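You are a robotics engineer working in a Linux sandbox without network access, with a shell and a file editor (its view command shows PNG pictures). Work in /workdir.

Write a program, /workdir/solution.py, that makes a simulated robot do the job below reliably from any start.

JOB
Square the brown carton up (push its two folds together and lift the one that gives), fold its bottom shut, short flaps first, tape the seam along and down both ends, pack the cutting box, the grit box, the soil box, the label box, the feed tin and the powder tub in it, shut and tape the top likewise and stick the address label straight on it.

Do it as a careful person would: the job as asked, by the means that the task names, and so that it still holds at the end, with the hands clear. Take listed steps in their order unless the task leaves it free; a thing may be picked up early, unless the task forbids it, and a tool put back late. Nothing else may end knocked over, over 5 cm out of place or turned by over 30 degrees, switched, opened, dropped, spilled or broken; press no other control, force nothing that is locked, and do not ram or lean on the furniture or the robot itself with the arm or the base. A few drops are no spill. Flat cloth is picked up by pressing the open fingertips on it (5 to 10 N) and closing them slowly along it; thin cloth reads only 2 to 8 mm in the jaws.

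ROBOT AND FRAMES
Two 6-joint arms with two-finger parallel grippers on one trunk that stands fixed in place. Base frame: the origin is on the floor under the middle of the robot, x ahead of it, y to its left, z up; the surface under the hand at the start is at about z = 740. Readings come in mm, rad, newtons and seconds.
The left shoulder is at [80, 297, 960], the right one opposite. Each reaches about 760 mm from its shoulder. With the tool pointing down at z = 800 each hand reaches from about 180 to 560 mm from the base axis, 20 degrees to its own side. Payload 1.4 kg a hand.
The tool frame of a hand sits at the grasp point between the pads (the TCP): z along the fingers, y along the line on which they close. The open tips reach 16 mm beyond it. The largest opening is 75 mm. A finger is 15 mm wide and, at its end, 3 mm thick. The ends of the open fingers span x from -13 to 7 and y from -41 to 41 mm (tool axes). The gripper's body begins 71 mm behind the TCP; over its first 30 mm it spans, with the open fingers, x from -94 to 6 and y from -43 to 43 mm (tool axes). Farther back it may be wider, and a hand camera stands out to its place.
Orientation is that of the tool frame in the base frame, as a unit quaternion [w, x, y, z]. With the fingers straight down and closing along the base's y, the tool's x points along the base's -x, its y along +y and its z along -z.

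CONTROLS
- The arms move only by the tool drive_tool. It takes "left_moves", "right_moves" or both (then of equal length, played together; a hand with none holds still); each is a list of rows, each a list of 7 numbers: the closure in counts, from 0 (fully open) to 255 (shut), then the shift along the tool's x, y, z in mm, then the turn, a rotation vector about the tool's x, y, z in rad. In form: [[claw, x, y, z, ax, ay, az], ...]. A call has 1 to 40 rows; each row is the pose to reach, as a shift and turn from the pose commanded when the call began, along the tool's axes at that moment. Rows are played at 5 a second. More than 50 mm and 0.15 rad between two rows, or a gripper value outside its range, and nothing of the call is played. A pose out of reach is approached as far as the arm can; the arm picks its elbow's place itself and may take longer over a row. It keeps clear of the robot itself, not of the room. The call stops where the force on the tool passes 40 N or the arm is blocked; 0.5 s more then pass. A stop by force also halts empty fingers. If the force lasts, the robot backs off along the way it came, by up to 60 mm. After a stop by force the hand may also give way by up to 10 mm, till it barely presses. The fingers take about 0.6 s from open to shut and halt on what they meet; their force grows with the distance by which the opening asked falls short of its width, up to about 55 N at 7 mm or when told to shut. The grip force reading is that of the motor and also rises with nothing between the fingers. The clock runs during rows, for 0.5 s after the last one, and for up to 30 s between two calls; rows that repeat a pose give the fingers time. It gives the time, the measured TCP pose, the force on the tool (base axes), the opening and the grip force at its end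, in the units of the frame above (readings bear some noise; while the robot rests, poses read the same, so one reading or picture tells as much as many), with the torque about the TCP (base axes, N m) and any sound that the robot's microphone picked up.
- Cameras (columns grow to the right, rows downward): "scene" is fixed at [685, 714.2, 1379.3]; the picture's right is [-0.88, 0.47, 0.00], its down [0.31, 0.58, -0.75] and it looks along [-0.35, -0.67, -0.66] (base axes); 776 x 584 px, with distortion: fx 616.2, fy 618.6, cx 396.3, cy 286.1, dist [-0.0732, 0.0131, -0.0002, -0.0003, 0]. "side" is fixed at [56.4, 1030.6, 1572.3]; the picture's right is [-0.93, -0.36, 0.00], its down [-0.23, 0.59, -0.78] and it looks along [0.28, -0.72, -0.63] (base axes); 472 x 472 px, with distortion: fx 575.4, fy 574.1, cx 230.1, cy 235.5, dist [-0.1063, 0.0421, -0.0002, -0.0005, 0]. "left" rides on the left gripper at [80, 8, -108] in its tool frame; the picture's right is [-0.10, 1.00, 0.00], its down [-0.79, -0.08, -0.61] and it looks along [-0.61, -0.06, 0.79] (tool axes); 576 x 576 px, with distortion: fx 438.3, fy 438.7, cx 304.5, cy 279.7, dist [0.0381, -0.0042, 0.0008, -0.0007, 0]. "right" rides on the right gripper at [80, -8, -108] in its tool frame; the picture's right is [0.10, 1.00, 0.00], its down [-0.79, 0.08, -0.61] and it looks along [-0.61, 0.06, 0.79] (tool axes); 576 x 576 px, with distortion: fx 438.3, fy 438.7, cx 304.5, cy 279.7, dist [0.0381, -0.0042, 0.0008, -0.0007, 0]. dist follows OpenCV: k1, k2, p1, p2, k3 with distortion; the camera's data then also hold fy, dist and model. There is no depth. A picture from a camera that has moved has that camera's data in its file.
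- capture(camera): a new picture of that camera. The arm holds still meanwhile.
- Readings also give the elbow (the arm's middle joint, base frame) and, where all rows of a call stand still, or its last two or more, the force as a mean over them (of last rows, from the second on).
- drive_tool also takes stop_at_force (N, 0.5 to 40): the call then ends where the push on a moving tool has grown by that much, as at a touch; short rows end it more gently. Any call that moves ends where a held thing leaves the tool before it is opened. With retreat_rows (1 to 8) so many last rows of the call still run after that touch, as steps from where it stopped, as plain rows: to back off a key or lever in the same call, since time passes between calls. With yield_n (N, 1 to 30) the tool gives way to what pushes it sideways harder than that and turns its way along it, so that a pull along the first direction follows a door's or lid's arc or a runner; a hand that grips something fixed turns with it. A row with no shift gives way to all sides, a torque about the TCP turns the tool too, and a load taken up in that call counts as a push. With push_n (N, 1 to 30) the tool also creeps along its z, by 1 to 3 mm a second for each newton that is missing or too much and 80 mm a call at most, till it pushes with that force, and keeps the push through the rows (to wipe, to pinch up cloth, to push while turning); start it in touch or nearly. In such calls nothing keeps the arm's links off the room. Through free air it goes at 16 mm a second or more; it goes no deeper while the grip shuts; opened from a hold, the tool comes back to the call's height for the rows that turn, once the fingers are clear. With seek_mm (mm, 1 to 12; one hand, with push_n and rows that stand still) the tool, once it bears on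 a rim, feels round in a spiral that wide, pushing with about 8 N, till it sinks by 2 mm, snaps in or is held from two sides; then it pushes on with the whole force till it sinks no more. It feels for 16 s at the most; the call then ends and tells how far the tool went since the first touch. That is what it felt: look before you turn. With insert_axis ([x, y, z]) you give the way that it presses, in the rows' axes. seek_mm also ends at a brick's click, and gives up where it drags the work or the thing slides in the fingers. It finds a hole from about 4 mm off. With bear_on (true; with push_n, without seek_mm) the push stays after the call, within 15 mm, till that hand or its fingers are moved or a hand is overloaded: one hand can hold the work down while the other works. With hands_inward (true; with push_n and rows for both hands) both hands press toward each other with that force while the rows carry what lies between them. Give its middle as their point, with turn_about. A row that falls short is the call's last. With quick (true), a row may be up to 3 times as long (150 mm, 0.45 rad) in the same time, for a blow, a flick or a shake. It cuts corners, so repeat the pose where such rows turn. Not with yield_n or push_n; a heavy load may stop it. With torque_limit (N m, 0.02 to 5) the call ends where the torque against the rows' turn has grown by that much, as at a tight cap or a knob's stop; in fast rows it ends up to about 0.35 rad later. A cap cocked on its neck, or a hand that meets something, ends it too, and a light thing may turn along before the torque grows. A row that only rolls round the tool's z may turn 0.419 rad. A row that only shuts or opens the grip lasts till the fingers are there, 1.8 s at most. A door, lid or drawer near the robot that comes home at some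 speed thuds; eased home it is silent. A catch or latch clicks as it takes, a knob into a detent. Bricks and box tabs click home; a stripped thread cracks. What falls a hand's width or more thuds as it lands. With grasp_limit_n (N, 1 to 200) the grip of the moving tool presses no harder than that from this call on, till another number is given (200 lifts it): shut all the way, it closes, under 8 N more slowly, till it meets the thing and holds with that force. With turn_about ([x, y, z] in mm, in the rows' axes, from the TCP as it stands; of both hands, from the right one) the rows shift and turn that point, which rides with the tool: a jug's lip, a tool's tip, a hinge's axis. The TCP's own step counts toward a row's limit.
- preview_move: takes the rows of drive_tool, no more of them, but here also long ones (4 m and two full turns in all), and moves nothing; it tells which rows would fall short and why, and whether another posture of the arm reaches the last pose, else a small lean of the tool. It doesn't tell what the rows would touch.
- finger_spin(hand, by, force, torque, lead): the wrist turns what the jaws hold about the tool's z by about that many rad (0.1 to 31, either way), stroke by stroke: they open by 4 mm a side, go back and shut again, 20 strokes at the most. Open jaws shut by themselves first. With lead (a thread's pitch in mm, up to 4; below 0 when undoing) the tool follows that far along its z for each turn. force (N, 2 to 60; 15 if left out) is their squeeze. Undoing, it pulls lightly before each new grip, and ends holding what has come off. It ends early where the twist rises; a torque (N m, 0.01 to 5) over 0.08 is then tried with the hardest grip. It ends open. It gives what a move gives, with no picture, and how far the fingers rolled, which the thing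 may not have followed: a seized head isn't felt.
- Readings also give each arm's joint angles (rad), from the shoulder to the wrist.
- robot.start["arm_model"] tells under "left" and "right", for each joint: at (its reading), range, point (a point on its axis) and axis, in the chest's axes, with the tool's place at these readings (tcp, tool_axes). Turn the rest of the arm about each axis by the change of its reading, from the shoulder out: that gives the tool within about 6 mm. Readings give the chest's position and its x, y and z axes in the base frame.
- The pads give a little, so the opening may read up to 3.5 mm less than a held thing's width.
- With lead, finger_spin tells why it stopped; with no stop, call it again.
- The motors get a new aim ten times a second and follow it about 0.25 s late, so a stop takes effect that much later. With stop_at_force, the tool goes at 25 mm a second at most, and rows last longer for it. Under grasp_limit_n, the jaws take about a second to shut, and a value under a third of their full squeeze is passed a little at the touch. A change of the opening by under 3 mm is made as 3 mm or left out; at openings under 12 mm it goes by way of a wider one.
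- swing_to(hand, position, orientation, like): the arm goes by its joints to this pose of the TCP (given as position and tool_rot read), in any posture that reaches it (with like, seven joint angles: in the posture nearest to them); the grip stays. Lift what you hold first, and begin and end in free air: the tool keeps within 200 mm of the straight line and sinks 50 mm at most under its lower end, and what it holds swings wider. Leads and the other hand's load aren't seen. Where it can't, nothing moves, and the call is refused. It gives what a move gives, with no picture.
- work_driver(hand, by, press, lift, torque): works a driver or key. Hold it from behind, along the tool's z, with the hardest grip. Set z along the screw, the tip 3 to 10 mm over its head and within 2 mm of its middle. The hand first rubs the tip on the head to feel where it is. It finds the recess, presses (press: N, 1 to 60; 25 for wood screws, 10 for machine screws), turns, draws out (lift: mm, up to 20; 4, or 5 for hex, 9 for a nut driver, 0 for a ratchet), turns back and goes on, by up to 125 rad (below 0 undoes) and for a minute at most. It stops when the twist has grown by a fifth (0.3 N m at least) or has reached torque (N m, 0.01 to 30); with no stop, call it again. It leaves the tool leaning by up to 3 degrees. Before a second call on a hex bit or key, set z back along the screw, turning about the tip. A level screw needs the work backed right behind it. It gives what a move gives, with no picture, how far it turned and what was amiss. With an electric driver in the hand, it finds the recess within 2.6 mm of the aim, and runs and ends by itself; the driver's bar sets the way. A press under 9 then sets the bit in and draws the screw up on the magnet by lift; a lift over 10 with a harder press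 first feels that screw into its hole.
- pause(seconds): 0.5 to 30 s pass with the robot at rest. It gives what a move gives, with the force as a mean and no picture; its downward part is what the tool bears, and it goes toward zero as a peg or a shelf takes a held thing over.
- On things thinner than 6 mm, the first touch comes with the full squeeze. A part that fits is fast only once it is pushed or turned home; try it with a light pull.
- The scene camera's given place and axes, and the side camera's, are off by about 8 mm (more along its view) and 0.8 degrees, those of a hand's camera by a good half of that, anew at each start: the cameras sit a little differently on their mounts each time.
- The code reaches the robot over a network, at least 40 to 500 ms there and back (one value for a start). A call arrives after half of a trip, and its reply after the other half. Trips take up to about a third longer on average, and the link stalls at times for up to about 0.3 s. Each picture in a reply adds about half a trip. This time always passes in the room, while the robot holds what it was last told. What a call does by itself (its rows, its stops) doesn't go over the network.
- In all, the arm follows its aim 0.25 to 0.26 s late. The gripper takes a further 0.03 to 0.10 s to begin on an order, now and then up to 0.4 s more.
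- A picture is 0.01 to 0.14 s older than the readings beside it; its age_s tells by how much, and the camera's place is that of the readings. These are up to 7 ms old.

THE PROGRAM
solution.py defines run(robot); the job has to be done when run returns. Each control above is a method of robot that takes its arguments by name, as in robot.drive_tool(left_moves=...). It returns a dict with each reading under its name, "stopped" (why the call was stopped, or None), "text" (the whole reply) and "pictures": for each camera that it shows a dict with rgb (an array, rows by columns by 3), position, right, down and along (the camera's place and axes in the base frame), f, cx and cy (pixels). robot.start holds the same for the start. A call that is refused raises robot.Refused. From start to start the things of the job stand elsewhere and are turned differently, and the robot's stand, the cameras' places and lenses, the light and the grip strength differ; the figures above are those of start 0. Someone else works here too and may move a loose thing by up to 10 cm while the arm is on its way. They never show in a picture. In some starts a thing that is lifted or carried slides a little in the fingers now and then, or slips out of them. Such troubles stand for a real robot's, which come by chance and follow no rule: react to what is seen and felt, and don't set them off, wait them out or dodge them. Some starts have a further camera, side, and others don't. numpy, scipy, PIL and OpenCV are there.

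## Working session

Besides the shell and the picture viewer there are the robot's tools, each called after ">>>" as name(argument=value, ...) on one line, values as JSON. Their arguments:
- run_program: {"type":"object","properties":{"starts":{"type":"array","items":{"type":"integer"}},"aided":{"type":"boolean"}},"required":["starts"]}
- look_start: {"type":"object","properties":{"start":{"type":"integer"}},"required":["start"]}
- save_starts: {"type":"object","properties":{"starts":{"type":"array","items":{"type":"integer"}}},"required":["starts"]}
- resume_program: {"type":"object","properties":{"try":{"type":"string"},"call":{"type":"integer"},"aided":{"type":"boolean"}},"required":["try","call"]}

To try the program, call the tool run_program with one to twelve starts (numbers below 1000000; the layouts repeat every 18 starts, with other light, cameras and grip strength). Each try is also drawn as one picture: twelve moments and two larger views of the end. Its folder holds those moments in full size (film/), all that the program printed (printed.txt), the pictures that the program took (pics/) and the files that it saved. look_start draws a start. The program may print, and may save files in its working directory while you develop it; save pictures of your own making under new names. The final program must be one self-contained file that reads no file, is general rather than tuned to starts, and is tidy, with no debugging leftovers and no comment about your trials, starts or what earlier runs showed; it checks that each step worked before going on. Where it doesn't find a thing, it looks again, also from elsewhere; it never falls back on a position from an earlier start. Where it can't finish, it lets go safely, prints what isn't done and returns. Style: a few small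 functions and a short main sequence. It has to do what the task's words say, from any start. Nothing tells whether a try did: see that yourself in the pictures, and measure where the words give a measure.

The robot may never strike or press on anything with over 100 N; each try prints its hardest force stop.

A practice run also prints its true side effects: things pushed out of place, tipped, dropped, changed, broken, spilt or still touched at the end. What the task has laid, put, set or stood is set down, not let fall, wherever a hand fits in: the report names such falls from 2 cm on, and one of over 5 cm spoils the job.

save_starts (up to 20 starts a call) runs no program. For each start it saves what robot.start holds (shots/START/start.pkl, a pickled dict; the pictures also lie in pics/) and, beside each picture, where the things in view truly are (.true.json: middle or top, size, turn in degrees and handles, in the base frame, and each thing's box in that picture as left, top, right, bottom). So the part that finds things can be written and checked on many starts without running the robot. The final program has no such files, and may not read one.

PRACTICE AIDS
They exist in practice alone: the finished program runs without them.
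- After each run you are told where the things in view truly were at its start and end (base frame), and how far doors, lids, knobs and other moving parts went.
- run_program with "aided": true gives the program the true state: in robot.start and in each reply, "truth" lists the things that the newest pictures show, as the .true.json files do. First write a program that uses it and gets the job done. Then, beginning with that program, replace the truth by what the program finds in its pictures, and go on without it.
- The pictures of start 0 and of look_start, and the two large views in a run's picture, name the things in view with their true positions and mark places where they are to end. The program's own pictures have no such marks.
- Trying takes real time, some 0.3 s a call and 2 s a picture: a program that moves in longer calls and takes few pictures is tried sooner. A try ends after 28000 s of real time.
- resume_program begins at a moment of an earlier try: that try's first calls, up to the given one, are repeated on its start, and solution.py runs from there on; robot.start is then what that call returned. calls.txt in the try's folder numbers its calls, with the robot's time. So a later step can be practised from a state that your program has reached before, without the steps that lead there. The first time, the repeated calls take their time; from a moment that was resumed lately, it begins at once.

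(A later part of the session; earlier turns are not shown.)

```bash
cd /workdir; cat src/i_tape.py src/k_label.py
```

```text
# ---------------------------------------------------------------- the tape gun
# Its frame lies in its middle: x from the handle toward the roller, y toward the roll and the blade, z along the roller.

ROLLER, ROLLER_AT, HANDLE = 12., A([141.5, -50.5, 0]), 23.
GUN_WEIGHT, GUN_BALANCE = 4.7, A([26.5, -2.5, 0])
GUN_BALLS = A([(141.5, -50.5, z, 13) for z in (-17, 17)] + [(39.5 + 28 * cos(a), 7.5 + 28 * sin(a), 0, 33) for a in range(0, 360, 60)]
              + [(106.5, -38.5, 0, 28)] + [(x, -17.5, 0, 18) for x in (-88, -114, -140)])
TAPING_GRIP = pose((-45.5, -17.5, -2), turn(Y, -10) @ axes(-Z, X))
SHIFTING_GRIPS = pose((-63.5, -17.5, -2), turn(Y, np.arange(0, -50, -8)) @ DOWN)


def sight_gun(rig, T, spread):
    """The gun's frame as the hand's camera sees its roll, given how far it may have slid and turned in the jaws from T."""
    arm, shot = rig.right, rig.shoot('right')

    def slid(n):
        return pose(n[..., :3], turn(Y, n[..., 3])) @ T
    numbers, quality = fit([shot], lambda n: roll_outlines(arm.T @ slid(n), 24), np.zeros(4), spread, (1, 1, 1.5, 2.5), (5, 3, 2, 1.3, 1))
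    note('gun', numbers, 100 * quality)  # DEV
    if quality < .2:
        raise Failed('the tape gun does not sit in the hand as it should')
    return slid(numbers)


def take_gun(rig, scene, grip):
    arm = rig.right
    if not any(grasp(rig, scene, arm, GUN, grip, HANDLE, 200) for _ in range(4)):
        raise Failed('the tape gun cannot be taken')
    if grip is TAPING_GRIP:
        arm.sighted = sight_gun(rig, inv(arm.hold), (5, 5, 5, 0))
    arm.load = list(np.c_[apply(inv(grip), GUN_BALLS[:, :3]), GUN_BALLS[:, 3]])
    arm.weight, arm.centre = GUN_WEIGHT, apply(inv(grip), GUN_BALANCE)
    scene.home = scene.things[GUN].T if scene.home is None else scene.home
    rig.move({arm: moved(arm.aim, 25 * Z)}, speed=60)


def check_gun(rig):
    """Allows for a gun that has slid in the jaws since it was last sighted."""
    arm, before = rig.right, rig.right.sighted
    arm.sighted = sight_gun(rig, before, (10, 0, 0, 20))
    arm.hold = arm.hold @ before @ inv(arm.sighted)
    arm.point = apply(inv(arm.hold), ROLLER_AT)


def leave_gun(rig, scene, place):
    arm, at = rig.right, place @ rig.right.hold
    arm.point = np.zeros(3)
    rig.travel(arm, moved(at, 25 * Z), scene.boxes(GUN), speed=130)
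    rig.move({arm: moved(at, 3 * Z)}, speed=60)
    arm.weight, arm.load = 0, []
    rig.move({arm: moved(at, -Z)}, speed=30, rest=2)
    rig.grip(arm, 60)
    rig.move({arm: moved(at, -60 * at[:3, 2])})
    scene.things[GUN].T = place


def handy_place(rig, scene, zone):
    """A place outside the zone where the gun lies so that the hand can take it for taping."""
    gun, room = scene.things[GUN], scene.room(GUN)
    places = flat_pose(A(list(itertools.product(range(300, 561, 20), range(-580, -379, 20), range(10, 81, 5))), float), gun.T[2, 3])
    free = (clearance(apply(places[:, None], GUN_BALLS[:, :3]), room + zone, table=False) - GUN_BALLS[:, 3]).min(1)
    cost = (np.maximum(0, 20 - free) / 6) ** 2 + norm(pos(places) - pos(gun.T)) / 60 + apart(ori(places), ori(gun.T)) / 50
    cost += (np.maximum(0, 45 - scene.on_table(apply(places, pos(TAPING_GRIP)))) / 8) ** 2
    for grip in (TAPING_GRIP, SHIFTING_GRIPS[2]):
        cost += rig.strain(rig.right, places @ grip, room, width=60, partner=False, point=np.zeros(3))
    note('cost', 'handy', cost.min())  # DEV
    return places[cost.argmin()]


def shift_gun(rig, scene, place):
    for _ in range(3):
        poses = moved(A([scene.things[GUN].T, place])[:, None] @ SHIFTING_GRIPS, A([0, 55])[:, None, None, None] * Z)
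        costs = reach_costs(rig, rig.right, poses, scene.boxes(GUN), 60).max((0, 1)) + np.arange(len(SHIFTING_GRIPS)) / 3
        note('cost', 'gun', costs.min(), costs.argmin())  # DEV
        take_gun(rig, scene, SHIFTING_GRIPS[costs.argmin()])
        leave_gun(rig, scene, place)
        now = see_thing(rig, scene, GUN).T
        if norm(pos(now) - pos(place)) < 20 and apart(ori(now), ori(place)) < 10:
            return
    raise Failed('the tape gun does not come to its place')


END = LENGTH / 2 + CARD + ROLLER


def roller_path(rig, carton, *plan):
    """Hand poses for rows of the roller's place along the seam, its height over the top and the gun's slope."""
    way, (run, rise, slope) = seam_of(carton), A(plan, float).T[..., None]
    places = pos(carton.T) + run * way + (TOP + ROLLER + rise) * Z
    return pose(places, axes(np.cross(Z, way), -cos(slope) * way - sin(slope) * Z)) @ pose(-ROLLER_AT) @ rig.right.hold


def roll(rig, carton, *plan, along=0, down=0):
    """Takes the roller along a plan with a push along the seam or down, which the left hand braces."""
    left, right, way = *rig.arms, seam_of(carton)
    brace = left.force[2] * (Z + along / 27 * way)
    for T in roller_path(rig, carton, *plan):
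        if rig.move({right: T, left: left.aim}, {right: along * way - down * Z, left: brace}, speed=45) not in (None, 'out of reach'):
            raise Failed('the tape gun is held up')


def start_tape(rig, carton):
    """Presses the tape's end on the right wall and draws it up over the edge; gives the carton where the wall was felt."""
    way = seam_of(carton)
    for push in (5, 6.5, 8):
        roll(rig, carton, (-END - 20, -57, 84))
        rig.settle(rig.right, within=2, tries=2)
        rig.heard.clear()
        roll(rig, carton, (-END - 2, -57, 84))
        roll(rig, carton, (-END, -57, 84), along=push)
        gap = rig.right.ahead @ way
        note('wall', gap)  # DEV
        if abs(gap) > 22:
            raise Failed('the carton is not where it was seen')
        felt = carton.but(T=moved(carton.T, .7 * gap * way))
        roll(rig, felt, (-END, -30, 84), along=push)
        if 'rip' in rig.heard:
            roll(rig, felt, (-END, -14, 84), along=push)
            roll(rig, felt, (-END - 3, -6, 82), (-END - 1, 7, 80), (-END + 25, 5, 78))
            return felt
        note('no rip')  # DEV
        roll(rig, carton, (-END - 12, -30, 84))
    raise Failed('the tape does not catch')


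def hand_over(rig, carton, room, slope):
    """Moves the left hand from the seam to the far flap, out of the gun's way."""
    left, way, boxes = rig.left, seam_of(carton), room + carton.panels()
    passing = roller_path(rig, carton, (30, 0, slope + 10), (80, 0, slope), (END, 4, slope), (END + 12, -57, slope))
    stages = [(pos(carton.T) + TOP * Z + 45 * way + 52 * np.cross(way, Z), -15 * Z, boxes, pointing(-Z, 35))] * 5
    aside = fingertip_path(rig, left, stages, 1000, [rig.right.aim, *passing])[0]
    rig.move({left: [left.aim, moved(left.aim, 20 * Z)]}, {left: 0 * Z})
    left.width = 0
    rig.travel(left, moved(aside, 20 * Z), boxes)
    rig.move({left: [aside, aside]}, {left: [0 * Z, HOLDING]}, speed=60)


def lay_strip(rig, carton, room):
    """Rolls tape up the right end, along the seam and down the left end. Tells whether it went in one piece."""
    left, right = rig.arms

    def easiest_of(*rows, partner):
        costs = rig.strain(right, roller_path(rig, carton, *rows), room, -6 * Z, partner=partner) + np.arange(len(rows)) / 2
        note('cost', 'roll', costs.min(), rows[costs.argmin()])  # DEV
        return rows[costs.argmin()]
    carton = start_tape(rig, carton)
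    slope = easiest_of(*[(END, -57, s) for s in (36, 42, 48)], partner=False)[2]
    roll(rig, carton, (-END + 25, 0, 78), easiest_of((-40, 0, 65), (-40, 0, 72), (-45, 0, 78), (-60, 0, 78), (-75, 0, 78), partner=left.aim), down=6)
    hand_over(rig, carton, room, slope)
    roll(rig, carton, (30, 0, slope + 10), (80, 0, slope), (END - 18, 0, slope), down=6)
    roll(rig, carton, (END - 16, 4, slope), (END + 6, 5, slope), (END + 6, -26, slope))
    roll(rig, carton, (END, -26, slope), (END, -64, slope), along=-5)
    note('wall', right.ahead @ seam_of(carton), right.ahead[2], ' '.join(rig.heard))  # DEV
    whole = 'snap' not in rig.heard
    roll(rig, carton, (END + 14, -64, slope))
    rig.move({left: [left.aim, moved(left.aim, 30 * Z + 60 * np.cross(seam_of(carton), Z))]}, {left: 0 * Z})
    roll(rig, carton, (END + 25, -40, 60), (END + 25, 60, 65))
    return whole and 'snap' in rig.heard


def tape_seam(rig, scene, carton):
    """Tapes the seam while the left hand, which bears on it, holds the carton; lays another strip if one breaks."""
    left, right = rig.arms
    hold, width, room = left.aim, left.width, scene.room(GUN)
    for _ in range(3):
        rig.travel(right, roller_path(rig, carton, (-END - 20, -57, 84))[0], room + carton.panels(), rest=1)
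        check_gun(rig)
        if not left.force.any():
            left.width = width
            rig.travel(left, moved(hold, 25 * Z), room + carton.panels())
            rig.move({left: [hold, hold]}, {left: [0 * Z, HOLDING]}, speed=60)
        whole = lay_strip(rig, carton, room)
        park(rig, left, scene.boxes(GUN))
        if whole:
            return
        note('strip broke')  # DEV
    raise Failed('the tape keeps breaking')


def taped(shots, carton):
    """Whether tape is seen on both sides of the seam, all along it and down both ends."""
    way = seam_of(carton)
    spots = [(run * way + TOP * Z, Z) for run in range(-105, 106, 42)] + [(side * (END - ROLLER) * way + (TOP - 25) * Z, side * way) for side in (-1, 1)]
    best = np.zeros((len(spots), 2))
    for i, (spot, out) in enumerate(spots):
        points = pos(carton.T) + spot + np.outer((-8, 8), np.cross(way, Z))
        for shot in shots:
            if angle(pos(shot.T) - points[0], out) < 75:
                best[i] = np.maximum(best[i], ndimage.map_coordinates(colour_map(shot, 'tape'), shot.project(points).T[::-1], order=1))
    note('tape', best, carton, shots)  # DEV
    return best.min() > .4


def fold_in(rig, scene):
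    """Folds the short flaps of the upper end."""
    bring(rig, scene, 30)
    see_carton(rig, scene, [fold_short_flaps(rig, scene.carton, scene.room(), 122 if scene.packed else 150)], flaps=20)


def seal(rig, scene):
    """Folds the long flaps of the upper end and tapes them."""
    bridged = bool(scene.packed) and scene.carton.flaps[upper_flaps(scene.carton)[1]].max() < 20
    carton = see_carton(rig, scene, [fold_long_flaps(rig, scene.carton, scene.room(), bridged, 65 if scene.packed else 15)], [rig.right], shift=40)
    scene.carton = sprung = carton.folded(dict.fromkeys(upper_flaps(carton)[1], 48))
    take_gun(rig, scene, TAPING_GRIP)
    tape_seam(rig, scene, carton)
    leave_gun(rig, scene, scene.things[GUN].T)
    carton = see_carton(rig, scene, [carton, sprung])
    right_end = pos(carton.T) - LENGTH / 2 * seam_of(carton)
    shots = scene.shots + [look(rig, rig.right, right_end, 300, scene.boxes(), 120)]
    seek(rig, scene, 'tape', pos(carton.T), lambda shots: taped(shots, carton), shots)


# ---------------------------------------------------------------- the address label
# Its frame lies in its middle: x from the end that juts out of the feeder along its length, z up.

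BITE = (13 - LABEL[0] / 2) * X
PICKING = A([(-35, 0, 0), (0, 0, 0), (0, 0, 8), (-12, 0, 30), (-40, 0, 60), (-70, 0, 90)], float)
LAYING = A([(10, 60, 14), (9, 38, 14), (2, 22, 22), (-3, 14, 26)], float)       # run, rise and the hand's pitch


def label_grip(pitch, slant):
    """The hand's pose in the label's frame, with one finger over and one under its free end."""
    return placed(BITE, turn(Z, slant) @ turn(Y, pitch) @ axes(X, Y), TIP)


def picking_path(rig, scene):
    """The hand's poses that pinch the label and draw it off the feeder, and their slant to it."""
    ways = A(list(itertools.product(range(20, 41, 3), range(-24, 25, 6))), float)
    label = scene.things[FEEDER].T @ LABEL_AT
    paths, body = label @ pose(PICKING)[:, None] @ label_grip(*ways.T), box(label @ pose((30, 0, -40)), (110, 120, 75))
    costs = reach_costs(rig, rig.right, paths, scene.room(FEEDER) + [body], 30).max(0) + norm((ways - (25, 0)) / (8, 10)) ** 2
    note('cost', 'pick', costs.min(), ways[costs.argmin()])  # DEV
    return paths[:, costs.argmin()], ways[costs.argmin(), 1]


def label_place(frame):
    """Where the label belongs on a carton that stands at a level frame: along the middle of the far long flap."""
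    return frame @ pose((FLAP / 2, 0, TABLE + HEIGHT + CARD), turn(Z, 90.))


def laying_path(place, slant):
    """The hand's poses that let the label's drooping end touch first and then lower the rest."""
    return place[..., None, :, :] @ pose(LAYING[:, :1] * X + LAYING[:, 1:2] * Z) @ label_grip(LAYING[:, 2], slant)


def labelling_spot(rig, scene):
    """A place for the carton that is clear of the hand at the feeder and handy for laying the label."""
    path, slant = picking_path(rig, scene)
    spots = A(list(itertools.product(range(340, 461, 15), range(-30, 121, 15), range(92, 114, 7))), float)
    frames, balls = flat_pose(spots - (0, 0, 90), 0), rig.right.balls(30)
    hand = apply(inv(frames)[:, None, None], ball_centres('right', joints('right', path)[0], balls))
    free = (clearance(hand, [box(pose(TABLE * Z), (180, 250, 210))], table=False) - balls[:, 4]).min((1, 2))
    cost = reach_costs(rig, rig.right, laying_path(label_place(frames), slant), scene.room(), 0).max(1) + (np.maximum(0, 25 - free) / 6) ** 2
    cost += crowding(frames, rim(A([90, 160])), scene.room(), 25) + (np.maximum(0, 95 - scene.on_table(pos(frames))) / 8) ** 2
    cost += norm((spots - (390, 20, 100)) / (50, 60, 15)) ** 2
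    note('cost', 'lay', cost.min(), spots[cost.argmin()])  # DEV
    return frames[cost.argmin()]


def take_label(rig, scene):
    arm = rig.right
    see_thing(rig, scene, FEEDER)
    path, slant = picking_path(rig, scene)
    arm.width, arm.point = 30, TIP
    rig.travel(arm, path[0], scene.boxes())
    rig.settle(arm)
    rig.move({arm: path[1]}, speed=40)
    rig.settle(arm, tries=2)
    rig.move({arm: path[2]}, widths={arm: 0}, rest=4)
    rig.move({arm: path[3:]}, speed=50)
    arm.load, arm.least = [(0, 0, 60, 40), (0, 0, 95, 40)], -9
    return slant


def label_in_hand(rig, scene, slant):
    """How the label lies in the fingers, against how it should."""
    due = rig.right.T @ inv(label_grip(0., slant))

    def finder(shots):
        numbers, quality = fit(shots, lambda n: [outline('white', due @ placed(BITE, turn(Y, n[:, 3]), BITE) @ flat_pose(n, 0), LABEL, 5)],
                               (0, 0, 0, 11), (12, 20, 14, 14), (1, 1, 1, 1), (7, 4, 2.5, 1.6), (6, 12, 8, 8))
        note('label', numbers, quality, shots)  # DEV
        return Record(T=flat_pose(numbers, 0)) if quality > .2 else None
    return seek(rig, scene, 'address label', pos(due), finder, arms=[rig.left], distance=330).T


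def dab(rig, arm, R, points, stay=False):
    """Presses the fingertips on each of the points."""
    path = placed(np.repeat(points, 3, 0) + np.tile([8, 0, 8], len(points))[:, None] * Z, R, TIP)
    forces = np.tile([0, -7, 0], len(points))[:, None] * Z
    rig.move({arm: path[:len(path) - stay]}, {arm: forces[:len(path) - stay]}, speed=60)


def stick_label(rig, scene, slant):
    """Lays the label down; the left hand presses it on while the right lets go."""
    left, right = rig.arms
    place, boxes = label_place(level_frame(scene.carton)), scene.boxes()
    rig.travel(right, laying_path(place, slant)[0], boxes, speed=120)
    rig.settle(right)
    path = laying_path(place @ inv(label_in_hand(rig, scene, slant)), slant)
    right.load = []
    for T in path:
        rig.move({right: T}, speed=30)
        rig.settle(right, tries=2)
    spots = apply(place, np.linspace(47, -47, 7)[:, None] * X)
    turns = level_jaws(place[:3, 1], np.arange(-40, 41, 10))
    left.width, left.point = 38, TIP
    costs = sum(rig.strain(left, placed(p, turns, TIP), boxes, -7 * Z) for p in spots[[0, 3]]) + (angle(turns[:, :, 2], -Z) / 20) ** 2
    R = turns[costs.argmin()]
    rig.travel(left, placed(spots[0] + 25 * Z, R, TIP), boxes)
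    dab(rig, left, R, spots[:4], stay=True)
    rig.move({right: path[-1]}, widths={right: 8}, rest=3)
    rig.move({right: moved(path[-1], A([-25 * place[:3, 0], 35 * Z - 60 * place[:3, 0]]))}, speed=30)
    park(rig, right, boxes)
    dab(rig, left, R, spots[3:])
    rig.move({left: moved(left.aim, 50 * Z)})


def label_carton(rig, scene):
    bring(rig, scene, 15)
    stick_label(rig, scene, take_label(rig, scene))
    place = label_place(level_frame(see_carton(rig, scene, shift=40)))

    def finder(shots):
        numbers, quality = fit(shots, lambda n: [outline('white', place @ flat_pose(n, 0), LABEL, 5)], (0, 0, 0), (60, 60, 45), (1, 1, 1))
        note('label', numbers, quality, shots)  # DEV
        return Record(shift=norm(numbers[:2]), turn=abs(numbers[2])) if quality > .2 else None
    off = seek(rig, scene, 'label on the carton', pos(place), finder, arms=[rig.left], distance=330)
    if off.shift > 20 or off.turn > 8:
        raise Failed(f'the label sits {off.shift:.0f} mm and {off.turn:.0f} degrees off')


def put_gun_back(rig, scene):
    """Moves the carton over to where it is to be labelled and the gun to its own place."""
    handy, scene.things[GUN].T = scene.things[GUN].T, scene.home
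    scene.spot = labelling_spot(rig, scene)
    scene.things[GUN].T = handy
    bring(rig, scene, 15)
    shift_gun(rig, scene, scene.home)
```

```bash
cd /workdir; cat src/j_pack.py; sed -n 1,254p src/e_see.py
```

```text
# ---------------------------------------------------------------- packing

# The places in the carton: away from the robot, and along the seam.
GOODS = {'powder tub': (17, -93), 'label box': (-4, 26), 'feed tin': (54, -49),
         'soil box': (-52, -69), 'cutting box': (-57, 34), 'grit box': (53, 25)}


def spins(item):
    """The turns that leave an item as it is."""
    return pose(R=turn(Z, np.arange(0, 360, 20 if item.half[0] == item.half[1] else 180)))


def grips(item):
    """Hand poses in an item's frame, and how ill each suits."""
    length, width, height = item.half
    ways = A(list(itertools.product(np.r_[-56, -48, -42, -36, -30:31:10], np.unique(A([-1, -.5, 0, .5, 1]) * (length - 12) * (length > width)))))
    points = ways[:, 1:] * X + max(height - 12, 5) * Z
    return placed(points, turn(Y, ways[:, 0]) @ DOWN, (-1, 0, 7)), norm(ways / (50, 40)) ** 2


def reach_costs(rig, arm, poses, boxes, width):
    return rig.strain(arm, poses.reshape(-1, 4, 4), boxes, width=width, partner=False, point=BEYOND).reshape(poses.shape[:-2])


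def open_for(item):
    return min(75, 2 * item.half[1] + 30)


def table_holds(rig, arm, item, frames, room, rolls=(0,)):
    """For an item at each of the frames and each grip: the best hand pose and its cost."""
    rolls = np.repeat(rolls, len(spins(item)))
    stances = np.resize(spins(item), (len(rolls), 4, 4)) @ placed(5 * Z, turn(X, rolls), 5 * Z)
    poses = (frames[:, None] @ stances)[:, None] @ grips(item)[0][:, None]
    costs = np.maximum(*[reach_costs(rig, arm, moved(poses, lift * Z), room, open_for(item)) for lift in (0, 55)]) + (rolls / 8) ** 2
    return np.take_along_axis(poses, costs.argmin(2)[..., None, None, None], 2)[:, :, 0], costs.min(2)


def shaft(carton):
    """Thick walls round the inside of the open carton."""
    return [box(carton.wall(k) @ pose((15 - CARD / 2, 0, np.sign(carton.T[2, 2]) * FLAP / 2)), (30, (WIDTH, LENGTH)[k % 2], HEIGHT + FLAP))
            for k in range(4)]


def packing_paths(rig, arm, item, carton, boxes):
    """For each grip the best way down between the flaps to the item's place, and its cost."""
    (across, along), (_, width, height), frame = GOODS[item.name], item.half, level_frame(carton)
    side, rolls, (holds, dislike) = np.sign(across), A([0, 9, 18]), grips(item)
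    edge = (across - side * width, along, TABLE + 9)
    rests = frame @ placed(A(edge), turn(Y, -side * rolls), (-side * width, 0, -height)) @ pose(R=turn(Z, 90))
    finals = (rests[:, None] @ spins(item)).reshape(-1, 4, 4) @ holds[:, None]
    sides, ends = boxes + shaft(carton)[1::2], shaft(carton)[::2]
    costs = sum(reach_costs(rig, arm, finals, near, 2 * width + 8) for near in (sides, ends)) + np.repeat(rolls / 18, len(spins(item)))
    picks = np.argsort(costs, axis=1)[:, :2]
    finals, costs = np.take_along_axis(finals, picks[..., None, None], 1), np.take_along_axis(costs, picks, 1)
    lifts, shifts, leans = A([(220, 1, 1), (145, 1, .6), (85, 1, .2), (46, 0, 0), (0, 0, 0)]).T[..., None]
    outward = np.cross(unit(pos(frame) - (60, 300 * arm.side, 0)), Z)
    paths = A([pose(pos(finals)[:, :, None] + lifts * Z + shifts * times(ori(frame), (-.4 * across, shift, 0)),
                    rot(np.radians(lean * leans) * outward) @ ori(finals)[:, :, None]) for shift in (-20, 0, 20) for lean in (0, 25)])
    paths = np.moveaxis(paths, 0, 1).reshape(len(holds), -1, 5, 4, 4)
    costs = np.tile(costs, 6) + reach_costs(rig, arm, paths[:, :, :3], sides + ends, 2 * width + 8).max(2) + np.repeat([0, .3] * 3, 2)
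    return paths[np.arange(len(holds)), costs.argmin(1)], costs.min(1) + dislike


def spare_places(scene, item, keep_off, near, count):
    """Free places for an item on the table, those nearest to a point first, and how cramped they are."""
    spots = A(list(itertools.product(range(200, 681, 20), range(-100, 501, 20), (0,) if len(spins(item)) > 2 else (0, 45, 90, 135))), float)
    frames = flat_pose(spots, item.T[2, 3])
    points = apply(frames[:, None], rim(item.half))
    cramped = (np.maximum(0, 26 - clearance(points, scene.boxes(item.name), table=False).min(1)) / 8) ** 2
    cramped += (np.maximum(0, -clearance(points, keep_off, table=False).min(1)) / 4) ** 2 + (np.maximum(0, -scene.on_table(points).min(1)) / 4) ** 2
    cramped += norm(pos(frames) - near) / 200
    best = np.argsort(cramped)[:count // len(spins(item))]
    return frames[best], cramped[best]


def table_takes(rig, item, boxes):
    return {arm: table_holds(rig, arm, item, item.T[None], boxes, (0, -9, 9, -17, 17)) for arm in rig.arms}


def plan_shift(rig, scene, item, takes, keep_off, near, inward=None):
    """An arm, its grip and its path to a spare place, from where the item is easy to take again or to pack."""
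    frames, cramped = spare_places(scene, item, keep_off, near, 200)
    puts, options = {arm: table_holds(rig, arm, item, frames, scene.boxes(item.name)) for arm in rig.arms}, []
    onward = np.min([(puts[arm][1] + (inward[arm] if inward else grips(item)[1])).min(1) for arm in rig.arms], axis=0)
    for arm, (poses, costs) in takes.items():
        total = costs + puts[arm][1] + (onward + cramped)[:, None] + grips(item)[1]
        i, k = np.unravel_index(total.argmin(), total.shape)
        path = moved(puts[arm][0][i, k], A([[55], [1]]) * Z)
        options.append(Record(cost=total[i, k] + 4, arm=arm, grip=inv(item.T) @ poses[0, k], path=path, place=frames[i]))
    return min(options, key=lambda o: o.cost)


def plan_packing(rig, scene, item):
    """An arm, its grip and its path into the carton, or else to a place from where the item can be packed."""
    takes, options, inward = table_takes(rig, item, scene.boxes(item.name)), [], {}
    for arm, (poses, costs) in takes.items():
        paths, inward[arm] = packing_paths(rig, arm, item, scene.carton, scene.room(item.name) + scene.packed)
        k = (costs[0] + inward[arm]).argmin()
        options.append(Record(cost=costs[0, k] + inward[arm][k], arm=arm, grip=inv(item.T) @ poses[0, k], path=paths[k], place=None))
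    if min(o.cost for o in options) > 13:
        options.append(plan_shift(rig, scene, item, takes, [], pos(scene.carton.T), inward))
    return min(options, key=lambda o: o.cost)


def packed_box(item, carton):
    across, along = GOODS[item.name]
    return box(level_frame(carton) @ pose((across, along, TABLE + 8 + item.half[2]), turn(Z, 90)), 2 * item.half - 8)


def easiest(rig, scene, names):
    """The item that is easiest to take, with a liking for the order of the names."""
    def cost(item):
        return min((table_holds(rig, arm, item, item.T[None], scene.boxes(item.name), (0, -17, 17))[1][0] + grips(item)[1]).min()
                   for arm in rig.arms) + 2 * names.index(item.name)
    return min((scene.things[name] for name in names), key=cost)


def grasp(rig, scene, arm, name, grip, width, force):
    """Takes a thing with the hand at a pose in its frame, if it is still in its place; otherwise finds it anew."""
    item, before = scene.things[name], scene.things[name].T

    def unmoved(seen):
        return seen and norm(pos(seen.T) - pos(before)) < 12 and apart(ori(seen.T), ori(before)) < 10
    arm.width, arm.point = min(75, width + 30), np.zeros(3)
    rig.travel(arm, moved(before @ grip, 55 * Z), scene.boxes(), rest=1)
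    seen = refit([rig.shoot(arm.hand)], item)
    if unmoved(seen):
        item.T = between(before, seen.T, .7)
    elif unmoved(see_thing(rig, scene, name)):
        rig.travel(arm, moved(item.T @ grip, 55 * Z), scene.boxes())
    else:
        return False
    rig.move({arm: moved(item.T @ grip, 28 * Z)}, speed=80)
    rig.settle(arm, within=1.5, tries=2)
    rig.move({arm: item.T @ grip}, speed=50)
    rig.settle(arm, within=2, tries=1)
    rig.grip(arm, 0, grasp_limit_n=force)
    note('grip', name, arm.opening, width)  # DEV
    arm.least, arm.hold = width - 9, grip @ pose(pos(inv(item.T @ grip) @ arm.T) * (1, 0, 1))
    if abs(arm.opening - width) < 7:
        return True
    rig.grip(arm, min(75, width + 30), grasp_limit_n=200)
    rig.move({arm: moved(arm.aim, 55 * Z)})
    see_thing(rig, scene, name)
    return False


def ease_down(rig, arm, goal):
    """Lowers what is held; if it lands on a neighbour, feels round for the gap."""
    rig.move({arm: moved(goal, 12 * Z)}, speed=40, rest=1)
    for bearing in range(0, 720, 80):
        height = arm.T[2, 3] - goal[2, 3]
        if height < 19:
            break
        note('feel', round(height))  # DEV
        rig.move({arm: moved(goal, (height - 12) * Z + times(turn(Z, bearing), (8 + bearing / 60) * X))}, speed=40, rest=1)
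    rig.move({arm: moved(arm.aim, (max(goal[2, 3], arm.T[2, 3] - 19) - arm.aim[2, 3]) * Z)}, speed=40, rest=1)


def transfer(rig, scene, item, plan):
    """Takes an item and sets it down at the end of the plan's path."""
    arm, (length, width, height) = plan.arm, item.half
    note('cost', item.name[:4] + arm.hand[0] + ('' if plan.place is None else '>'), plan.cost)  # DEV
    if not grasp(rig, scene, arm, item.name, plan.grip, 2 * width, 9):
        return
    arm.load = [(*apply(inv(plan.grip), x * (length - width) * X), np.hypot(width, height)) for x in (-1, 0, 1)]
    rig.move({arm: moved(arm.aim, 55 * Z)}, speed=100)
    rig.travel(arm, plan.path[0], scene.boxes(item.name), speed=170)
    if plan.place is None:
        rig.move({arm: plan.path[:-2]}, speed=90)
    rig.move({arm: plan.path[-2]}, speed=60)
    rig.settle(arm, within=2, tries=2)
    ease_down(rig, arm, plan.path[-1])
    arm.load = []
    rig.grip(arm, 2 * width + 8, grasp_limit_n=200)
    rig.move({arm: plan.path[-2::-1]}, speed=90)
    if plan.place is None:
        scene.packed.append(packed_box(scene.things.pop(item.name), scene.carton))
    else:
        item.T = plan.place


def pack(rig, scene):
    bring(rig, scene, 22)
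    for _ in range(14):
        names = [name for name in GOODS if name in scene.things]
        if not names:
            return
        item = easiest(rig, scene, names)
        plan = plan_packing(rig, scene, item)
        park(rig, rig.other(plan.arm), scene.boxes())
        transfer(rig, scene, item, plan)
        see_carton(rig, scene, shift=40, flaps=10)
    raise Failed('not all goods are packed')


def working_zone(scene, goal):
    """Boxes round where the carton and the hands will pass."""
    flat = [box(T, (450, 200, 300)) for T in between(scene.carton.T, goal.T, (.5, 1))] + [box(goal.T, (510, 200, 120))]
    return flat + [box(scene.spot @ pose((x, y, TABLE)), (across, along, 200)) for x, y, across, along in ((-35, 0, 330, 290), (0, -5, 94, 354))]


def make_room(rig, scene):
    """Lays the gun ready and moves goods out of the carton's way."""
    fixed = scene.room(GUN, *GOODS)
    scene.spot = work_spot(scene, fixed)
    zone = working_zone(scene, elbow_room(scene, fixed))
    shift_gun(rig, scene, handy_place(rig, scene, zone))
    park(rig, rig.right, scene.boxes())
    for _ in range(8):
        names = [name for name, item in scene.things.items() if name in GOODS and clearance(apply(item.T, rim(item.half)), zone, False).min() < -10]
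        if not names:
            return
        item = easiest(rig, scene, names)
        plan = plan_shift(rig, scene, item, table_takes(rig, item, scene.boxes(item.name)), zone, pos(item.T))
        if norm(pos(plan.place) - pos(item.T)) < 15:
            return
        transfer(rig, scene, item, plan)


# ---------------------------------------------------------------- finding things by the outlines of their colours

# Hue, and the range of saturation over which a pixel comes to count as this colour.
TINTS = {'card': (-55, .06, .3), 'tape': (-54, .42, .56), 'gun': (-146, .1, .4), 'soil box': (-46, .25, .65), 'feed tin': (-79, .2, .7),
         'powder tub': (19, .1, .4), 'label box': (139, .1, .35), 'cutting box': (-124, .1, .45)}


@functools.lru_cache(32)
def shades(shot):
    """Each pixel's hue, saturation and brightness, freed of the camera's colour cast, and whether it is hidden."""
    logs = np.log(cv2.GaussianBlur(shot.rgb, (0, 0), .7).astype(np.float32) + 8)
    tint = logs[..., ::2] - logs[..., 1:2]
    for radius in (.3, .2):
        some = tint[::4, ::4].reshape(-1, 2)
        tint -= np.median(some[norm(some) <= max(radius, np.percentile(norm(some), 5))], axis=0)
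    return (*np.float16([heading(tint), norm(tint), logs.mean(2) - 5]), shot.clear() == 0)


@functools.lru_cache(56)
def colour_map(shot, colour):
    """How much each pixel is of a colour, from 0 to 1; for white and grey, its brightness."""
    hue, chroma, light = np.float32(shades(shot)[:3])
    if colour in TINTS:
        middle, low, high = TINTS[colour]
        return np.clip((chroma - low) / (high - low), 0, 1) * np.clip(2 - np.abs(hue - middle) / 11, 0, 1)
    return (light - chroma) / .6 if colour == 'white' else np.where(chroma < .25, light / .6, np.nan)


def outline(colour, T, size, count=3):
    """Points round a rectangle or, for one size, a disc in the xy plane of T, and their outward directions."""
    if len(size) == 1:
        outs = times(turn(Z, np.arange(0, 360, 90 / count)), X)
        points = outs * size[0] / 2
    else:
        outs = np.repeat([X, Y, -X, -Y], count, 0)
        points = (outs + np.tile(np.linspace(-.8, .8, count), 4)[:, None] * np.cross(Z, outs)) * (*size, 0) / 2
    back = ori(T).swapaxes(-1, -2)
    return colour, points @ back + pos(T)[..., None, :], outs @ back


def contrast(shots, outlines, gap):
    """For each of a batch of models the sum of the colour steps across its outlines, and how many were in view."""
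    total = seen = 0
    for colour, points, outs, *only in outlines:
        pairs = np.stack([points - gap * outs, points + gap * outs]).astype(np.float32)
        for shot in only or shots:
            sharp = colour_map(shot, colour)
            soft = cv2.GaussianBlur(sharp, (0, 0), np.clip(.35 * gap * shot.K[0, 0] / norm(points[0, 0] - pos(shot.T)), .5, 8))
            soft[shades(shot)[3]] = np.nan
            pixels = shot.project(pairs).reshape(2 * len(points), -1, 2)
            inner, outer = cv2.remap(soft, pixels, None, cv2.INTER_LINEAR, borderValue=np.nan).reshape(pairs.shape[:-1])
            total, seen = total + np.nansum(np.clip(inner - outer, -1, 1), 1), seen + np.isfinite(inner - outer).sum(1)
    return total, seen


def fit(shots, model, guess, spread, step, gaps=(12, 7, 4, 2.5, 1.6), doubt=np.inf):
    """The numbers within `spread` of a guess for which a model's outlines fit best, and the mean colour step there.

    `step` is the change of each number that moves the outlines by about 1 mm.
    """
    random, guess, spread, step = np.random.default_rng(0), A(guess, float), A(spread, float), A(step, float)
    count = int(np.clip(np.prod(1 + 1.6 * spread / (gaps[0] * step)), 300, 15000))
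    tries = np.vstack([guess, guess + spread * random.uniform(-1, 1, (count, len(guess)))])
    for gap in np.repeat(gaps, 2):
        total, seen = np.hstack([contrast(shots, model(some), gap) for some in np.array_split(tries, len(tries) // 3000 + 1)])
        score = total - ((tries - guess) / doubt) ** 2 @ np.ones(len(guess))
        order, leaders = np.argsort(-score), []
        while len(order) and len(leaders) < gap:
            kin = norm((tries[order] - tries[order[0]]) / step) < 2.5 * gap
            leaders.append(tries[order[kin][:4]].mean(0))
            order = order[~kin]
        best = score.argmax()
        tries = np.repeat(leaders, 400 // len(leaders), 0)
        tries = np.vstack([leaders, tries + .45 * gap * step * (spread > 0) * random.normal(size=tries.shape)])
    return tries[0], total[best] / (seen[best] + 10)


def flat_pose(numbers, height):
    """Level frames from rows of x, y and heading."""
    return pose(numbers[..., :3] * (1, 1, 0) + height * Z, turn(Z, numbers[..., 2]))


GUN, FEEDER = 'tape gun', 'label feeder'
SIZES = {'powder tub': (43, 43, 40), 'label box': (90, 34, 24), 'feed tin': (51, 51, 38), 'soil box': (90, 54, 40),
         'cutting box': (105, 44, 40), 'grit box': (85, 52, 38), GUN: (307, 125, 58), FEEDER: (142, 120, 75)}
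LABEL, LABEL_AT = A([114., 76]), pose((-14, 0, 37.5))


def thing(name, T):
    return Record(name=name, **vars(box(T, SIZES[name])))


def roll_outlines(T, count=3):
    face = T @ pose((37.5, 7.5, 22))
    return [outline('gun', face, (73,), count), outline('card', face, (106,), count)]


def thing_outlines(name, T):
    length, width, height = SIZES[name]
    top = moved(T, height / 2 * Z)
    if name == FEEDER:
        return [outline('white', T @ LABEL_AT, LABEL, 4)]
    if name == GUN:
        return roll_outlines(T) + [outline('gun', T @ pose((-88.5, -17.5, up)), (126, 22), 5) for up in (-13, 13)]
    if length == width:
        return [outline(name, moved(top, -down * Z), (length,)) for down in (0, 10)]
    if name not in TINTS:
        return [outline('grey', top, (length - 8, .78 * width))]
    return [outline('white', top, (length - 8, .78 * width))] + [outline(name, moved(top, -down * Z), (length, width)) for down in (0, height)]


def fit_thing(shots, name, guess, spread):
    """The thing as it is seen on the table, given how far its x, y and heading may be from a guess; None if it is not seen."""
    length, width, height = SIZES[name]
    numbers, quality = fit(shots, lambda n: thing_outlines(name, flat_pose(n, TABLE + height / 2)),
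                           guess, A(spread) * (1, 1, length > width), (1, 1, 140 / length))
    note('thing', name, numbers, quality, shots)  # DEV
    return thing(name, flat_pose(numbers, TABLE + height / 2)) if quality > (.1 if name == GUN else .16) else None


def refit(shots, item):
    guess = (*pos(item.T)[:2], heading(item.T[:3, 0]))
    return fit_thing(shots, item.name, guess, (115, 115, 45 if item.name in (GUN, FEEDER) else 90))


def carton_edges(carton):
    """Points on the edges of the carton's panels, and their outward directions."""
    parts = [outline('card', b.T @ pose(R=axes(X, Y)), 2 * b.half[1:], 4)[1:] for b in carton.panels()]
    return [np.concatenate(part, -2) for part in zip(*parts)]


def border(shot, carton):
    """Which of the carton's edge points lie on its border in a picture, and the directions straight across the border there."""
    points, outs = carton_edges(carton)
    normals, covered = np.repeat([b.T[:3, 0] for b in carton.panels()], 16, 0), np.zeros(shot.rgb.shape[:2], np.uint8)
    across = unit(np.cross(np.cross(normals, outs), points - pos(shot.T)))
    across *= np.sign((across * outs).sum(1, keepdims=True))
    for b in carton.panels():
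        corners = shot.project(apply(b.T, A(list(itertools.product((-1, 1), repeat=3))) * b.half))
        cv2.fillConvexPoly(covered, cv2.convexHull(np.int32(corners.clip(-5000, 5000))), 1)
    free = ndimage.map_coordinates(covered, shot.project(points + 5 * across).T[::-1], order=0) == 0
    return free, across[free], np.abs((across * normals).sum(1, keepdims=True))[free] * across[free] * CARD / 2


def resting(carton):
    """The carton raised or lowered on to the table."""
    lowest = np.min([b.T[..., 2, 3] - np.abs(b.T[..., 2, :3]) @ b.half for b in carton.panels()], axis=0)
    return carton.but(T=moved(carton.T, (TABLE - lowest)[..., None] * Z))


def fit_carton(shots, cartons, shift=110, swing=30, corner=5, flaps=0):
    """The carton as it is seen, given the states it may be in and how far its place, heading, corner and flaps may differ; or None."""
    def attempt(carton):
        def varied(n):
            T = pose(n[..., :3] * (1, 1, 0), turn(Z, n[..., 2]) @ ori(carton.T))
            return resting(Carton(T, np.maximum(2, n[..., 3]), n[..., 4:]))

        def model(n):
            points = carton_edges(varied(n))[0]
            return [('card', points[:, free] + skin, across, shot) for shot, (free, across, skin) in zip(shots, borders)]
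        upper = (np.arange(8) < 4) == (carton.T[2, 2] > 0)
        numbers, shape = np.r_[pos(carton.T)[:2], 0, carton.corner, carton.flaps], np.r_[corner * (carton.corner > 2), flaps * upper]
        for spread, gaps in ((np.r_[shift, shift, swing, 0 * shape], (18, 10)), (np.r_[5 + corner, 5 + corner, 4, shape], (9, 6)),
                             (np.r_[4, 4, 2, shape / 3], (5, 3.5)), (np.r_[2, 2, 1, shape / 6], (3, 2))):
            borders = [border(shot, varied(numbers)) for shot in shots]
            numbers = fit(shots, model, numbers, spread, np.r_[1, 1, .45, .5, [.8] * 8], gaps, np.r_[[np.inf] * 3, shape + 1])[0]
        total, seen = contrast(shots, model(numbers[None]), 4)
        return varied(numbers), total[0] / (seen[0] + 10)
    found, quality = max(map(attempt, cartons), key=lambda result: result[1])
    note('carton', found, cartons[0], quality, shots)  # DEV
    return found if quality > .42 else None


def find_board(points):
    """The sloping board, from the features that lie above the other things."""
    high = points[(points[:, 2] > TABLE + 50) & (points[:, 0] > 450)]
    back = high[:, 0] - (high[:, 2] - 873) * np.tan(np.radians(28))
    on = np.abs(back - np.median(back)) < 20
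    if on.sum() < 10:
        raise Failed('the board is not seen')
    slope, at = np.polyfit(high[on, 1], back[on], 1)
    low, top = high[on, 1].min(), high[on, 1].max()
    face = pose((at + slope * (low + top) / 2, (low + top) / 2, 873), turn(Z, -np.degrees(slope)) @ turn(Y, 28.))
    return box(face @ pose(30 * X), (60, max(430, 840 - (top - low)), 304))


class Scene:
    """Where the things are, as last seen."""

    def __init__(self, board):
        self.board, self.things, self.packed, self.carton = board, {}, [], None
        self.shots = []         # the newest pictures
        self.spot = None        # where the carton is to stand
        self.home = None        # where the tape gun belongs

    def room(self, *but):
        return [self.board] + [item for name, item in self.things.items() if name not in but]

    def boxes(self, *but):
        return self.room(*but) + (self.carton.panels() if self.carton else [])

    def on_table(self, points):
        """How far points lie inside the part of the table that the things' first places show to be there."""
        return np.minimum(points[..., 0] - self.near, self.left - points[..., 1])


def seek(rig, scene, what, target, finder, shots=(), arms=None, distance=480):
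    """Looks at a place, and again from elsewhere, until the finder sees its thing in the pictures."""
    found, shots = shots and finder(shots), list(shots)
    scene.shots = shots
    for bearing in (45, -10, 80):
        if found:
            return found
        for arm in rig.arms if arms is None else arms:
            shots.append(look(rig, arm, target, distance, scene.boxes(), -bearing * arm.side))
        shots += [rig.shoot(name) for name in rig.fixed]
        found = finder(shots)
    if not found:
        raise Failed(f'the {what} is not seen')
    return found


def see_thing(rig, scene, name):
    item = scene.things[name]
    arm = rig.left if item.T[1, 3] > -60 else rig.right
    item.T = seek(rig, scene, name, pos(item.T), lambda shots: refit(shots, item), arms=[arm], distance=360).T
    return item


def see_carton(rig, scene, expected=None, arms=None, **doubts):
    """Finds the carton anew; the first of the expected states is the likely one."""
    expected = expected or [scene.carton]
    scene.carton = expected[0]
    scene.carton = seek(rig, scene, 'carton', pos(scene.carton.T), lambda shots: fit_carton(shots, expected, **doubts), arms=arms)
    return scene.carton


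def find_things(rig):
    """Calibrates the arms and cameras and finds everything on the table."""
    shots = survey(rig)
    scene = Scene(find_board(calibrate(rig, shots)))
    for arm in rig.arms:
        arm.aim = arm.T
    regions = {GUN: ((470, -420, 5), (170, 170, 35)), FEEDER: ((690, -260, 0), (180, 200, 40))}
    for name in SIZES:
        guess, spread = regions.get(name, ((480, 200, 0), (320, 300, 90)))
        scene.things[name] = seek(rig, scene, name, A([*guess[:2], TABLE]), lambda s: fit_thing(s, name, guess, spread), shots)
    flat = lying(A([430, 90, TABLE + CARD]), -Y, 2.)
    scene.carton = seek(rig, scene, 'carton', pos(flat.T), lambda s: fit_carton(s, [flat], 190, 35), shots)
    points = np.vstack([apply(item.T, rim(item.half)) for item in scene.things.values()])
    scene.near, scene.left = min(points[:, 0].min(), scene.carton.T[0, 3] - 120), points[:, 1].max()
    return scene
```

```bash
cd /workdir; cp -r src /tmp/src_ctx14; cat dev/t15.py; ls dev/states | wc -l; ls -t dev/states | head -30; cat src/d_calib.py | sed -n '/^def park/,$p'
```

```text
from lib import *
import sys
# dry planning on the stored surveys
base=pickle.load(open('/workdir/shots/0/start.pkl','rb'))
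class Fake:
    start=base; Refused=KeyError
    def swing_to(s,**k): return {}
for d in dataset("*",int(sys.argv[1]),int(sys.argv[2])):
    rig=Rig(Fake()); rig.truth=d.truth; LOG.rig=rig; LOG.verbose=True; t0=time.time()
    scene=Scene(find_board(d.points)); scene.things={n:thing(n,true_numbers(rig,n)) for n in SIZES}
    t=d.truth['brown carton']; across=turn(Z,float(t['yaw']))@X; scene.carton=lying(A(t['centre'])*[1,1,0]+(TABLE+CARD)*Z-120*across,across,2.)
    points = np.vstack([apply(item.T, rim(item.half)) for item in scene.things.values()])
    scene.near, scene.left = min(points[:, 0].min(), scene.carton.T[0, 3] - 120), points[:, 1].max()
    fixed = scene.room(GUN, *GOODS); scene.spot=work_spot(scene,fixed); goal=elbow_room(scene,fixed); zone=working_zone(scene,goal); gun=scene.things[GUN]; home=gun.T
    LOG.line.append(f'{d.layout} near {scene.near:.0f} goal {ints(pos(goal.T)[:2])} spot {ints(pos(scene.spot)[:2])} home:{reach_costs(rig,rig.right,home@SHIFTING_GRIPS,scene.room(GUN),53).min():.0f}')
    gun.T=handy_place(rig,scene,zone); LOG.line.append(f'({ints(pos(gun.T)[:2])} {heading(gun.T[:3,0]):.0f})')
    for _ in range(6):
        names = [name for name in GOODS if clearance(apply(scene.things[name].T, rim(scene.things[name].half)), zone, table=False).min() < -10]
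        if not names: break
        item = easiest(rig, scene, names); p=plan_shift(rig, scene, item, table_takes(rig, item, scene.boxes(item.name)), zone, pos(item.T))
        LOG.line.append(f'{item.name[:4]}{p.arm.hand[0]}:{p.cost:.0f}({ints(pos(item.T)[:2])}>{ints(pos(p.place)[:2])})'); item.T=p.place
        if _>3: break
    LOG.line.append(f'then {ints(pos(elbow_room(scene,scene.room()).T)[:2])}')
    gun.T=home; scene.things={n:scene.things[n] for n in (GUN,FEEDER)}; labelling_spot(rig,scene); LOG.line.append(f't{time.time()-t0:.0f}'); flush()
82
04-2274_6_324_607.70_259.2_283.8.pkl
04-2274_5_238_450.80_299.5_503.1.pkl
04-2274_4_166_307.10_290.5_259.4.pkl
06-665_7_274_532.60_233.3_243.9.pkl
05-1048_5_278_534.90_287.8_490.6.pkl
06-665_6_257_497.90_271.3_221.4.pkl
06-665_5_240_461.50_284.3_496.0.pkl
05-1048_4_208_393.70_280.8_241.7.pkl
05-1048_3_186_345.60_279.8_238.3.pkl
06-665_4_168_321.90_279.0_235.6.pkl
03-515_4_155_315.50_283.3_252.9.pkl
04-2274_4_166_307.10_290.7_259.3.pkl
05-1048_2_163_295.90_280.6_214.2.pkl
06-665_3_148_274.30_212.1_218.4.pkl
03-515_3_135_268.40_269.7_239.2.pkl
04-2274_3_145_260.30_282.4_247.1.pkl
06-665_2_124_227.00_220.4_215.2.pkl
03-515_2_113_217.70_255.9_255.8.pkl
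04-2274_2_122_212.20_313.6_275.3.pkl
05-1048_1_89_160.10_447.5_246.4.pkl
06-665_1_81_147.10_353.8_248.9.pkl
04-2274_1_89_151.70_398.9_244.9.pkl
03-515_1_72_135.40_243.2_240.4.pkl
06-665_0_62_122.40_353.3_368.9.pkl
05-1048_0_56_110.90_242.5_243.8.pkl
03-515_0_56_113.80_243.6_243.3.pkl
04-2274_0_56_106.10_243.5_243.6.pkl
04-2274_4_205_384.20_376.4_563.7.pkl
04-2274_4_186_353.40_377.8_261.0.pkl
04-2274_4_275_443.40_496.2_277.1.pkl
def park(rig, arm, boxes):
    rig.travel(arm, links(arm.hand, np.radians([12 * arm.side, -35, 112, 70, 0, 0]))[-1], boxes, speed=260)


def survey(rig):
    """Pictures of the table from all cameras, with the hands in many postures well above it."""
    unknown, shots = [box(pose((450, 0, 790)), (900, 1600, 140)), box(pose((780, 0, 900)), (400, 1600, 400))], []
    park(rig, rig.left, unknown)
    for arm in (rig.right, rig.left):
        for q in np.radians(SURVEY[arm.hand]):
            rig.travel(arm, links(arm.hand, q)[-1], unknown, speed=260, rest=1)
            shots.append(rig.shoot(arm.hand))
        park(rig, arm, unknown)
    return shots + [rig.shoot(name) for name in rig.fixed]


def look(rig, arm, target, distance, boxes, bearing):
    """A picture of the target from a hand's camera, taken as nearly as may be along the bearing."""
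    ways = A(list(itertools.product(range(-120, 121, 15), range(35, 86, 10), range(0, 360, 15))), float)
    ways = ways[np.abs(ways[:, 0] - bearing) <= 75]
    R = turn(Z, ways[:, 0]) @ turn(Y, ways[:, 1]) @ axes(X, -Y) @ turn(Z, ways[:, 2])
    poses = pose(target - distance * R[:, :, 2], R @ turn(X, -14.)) @ inv(arm.seat)
    cost = 3 * rig.strain(arm, poses, boxes, point=3 * BEYOND) + norm((ways[:, :2] - (bearing, 55)) / (25, 15)) ** 2
    rig.travel(arm, poses[(cost + apart(ori(poses), ori(arm.aim)) / 90).argmin()], boxes, speed=260, rest=1)
    return rig.shoot(arm.hand)
```

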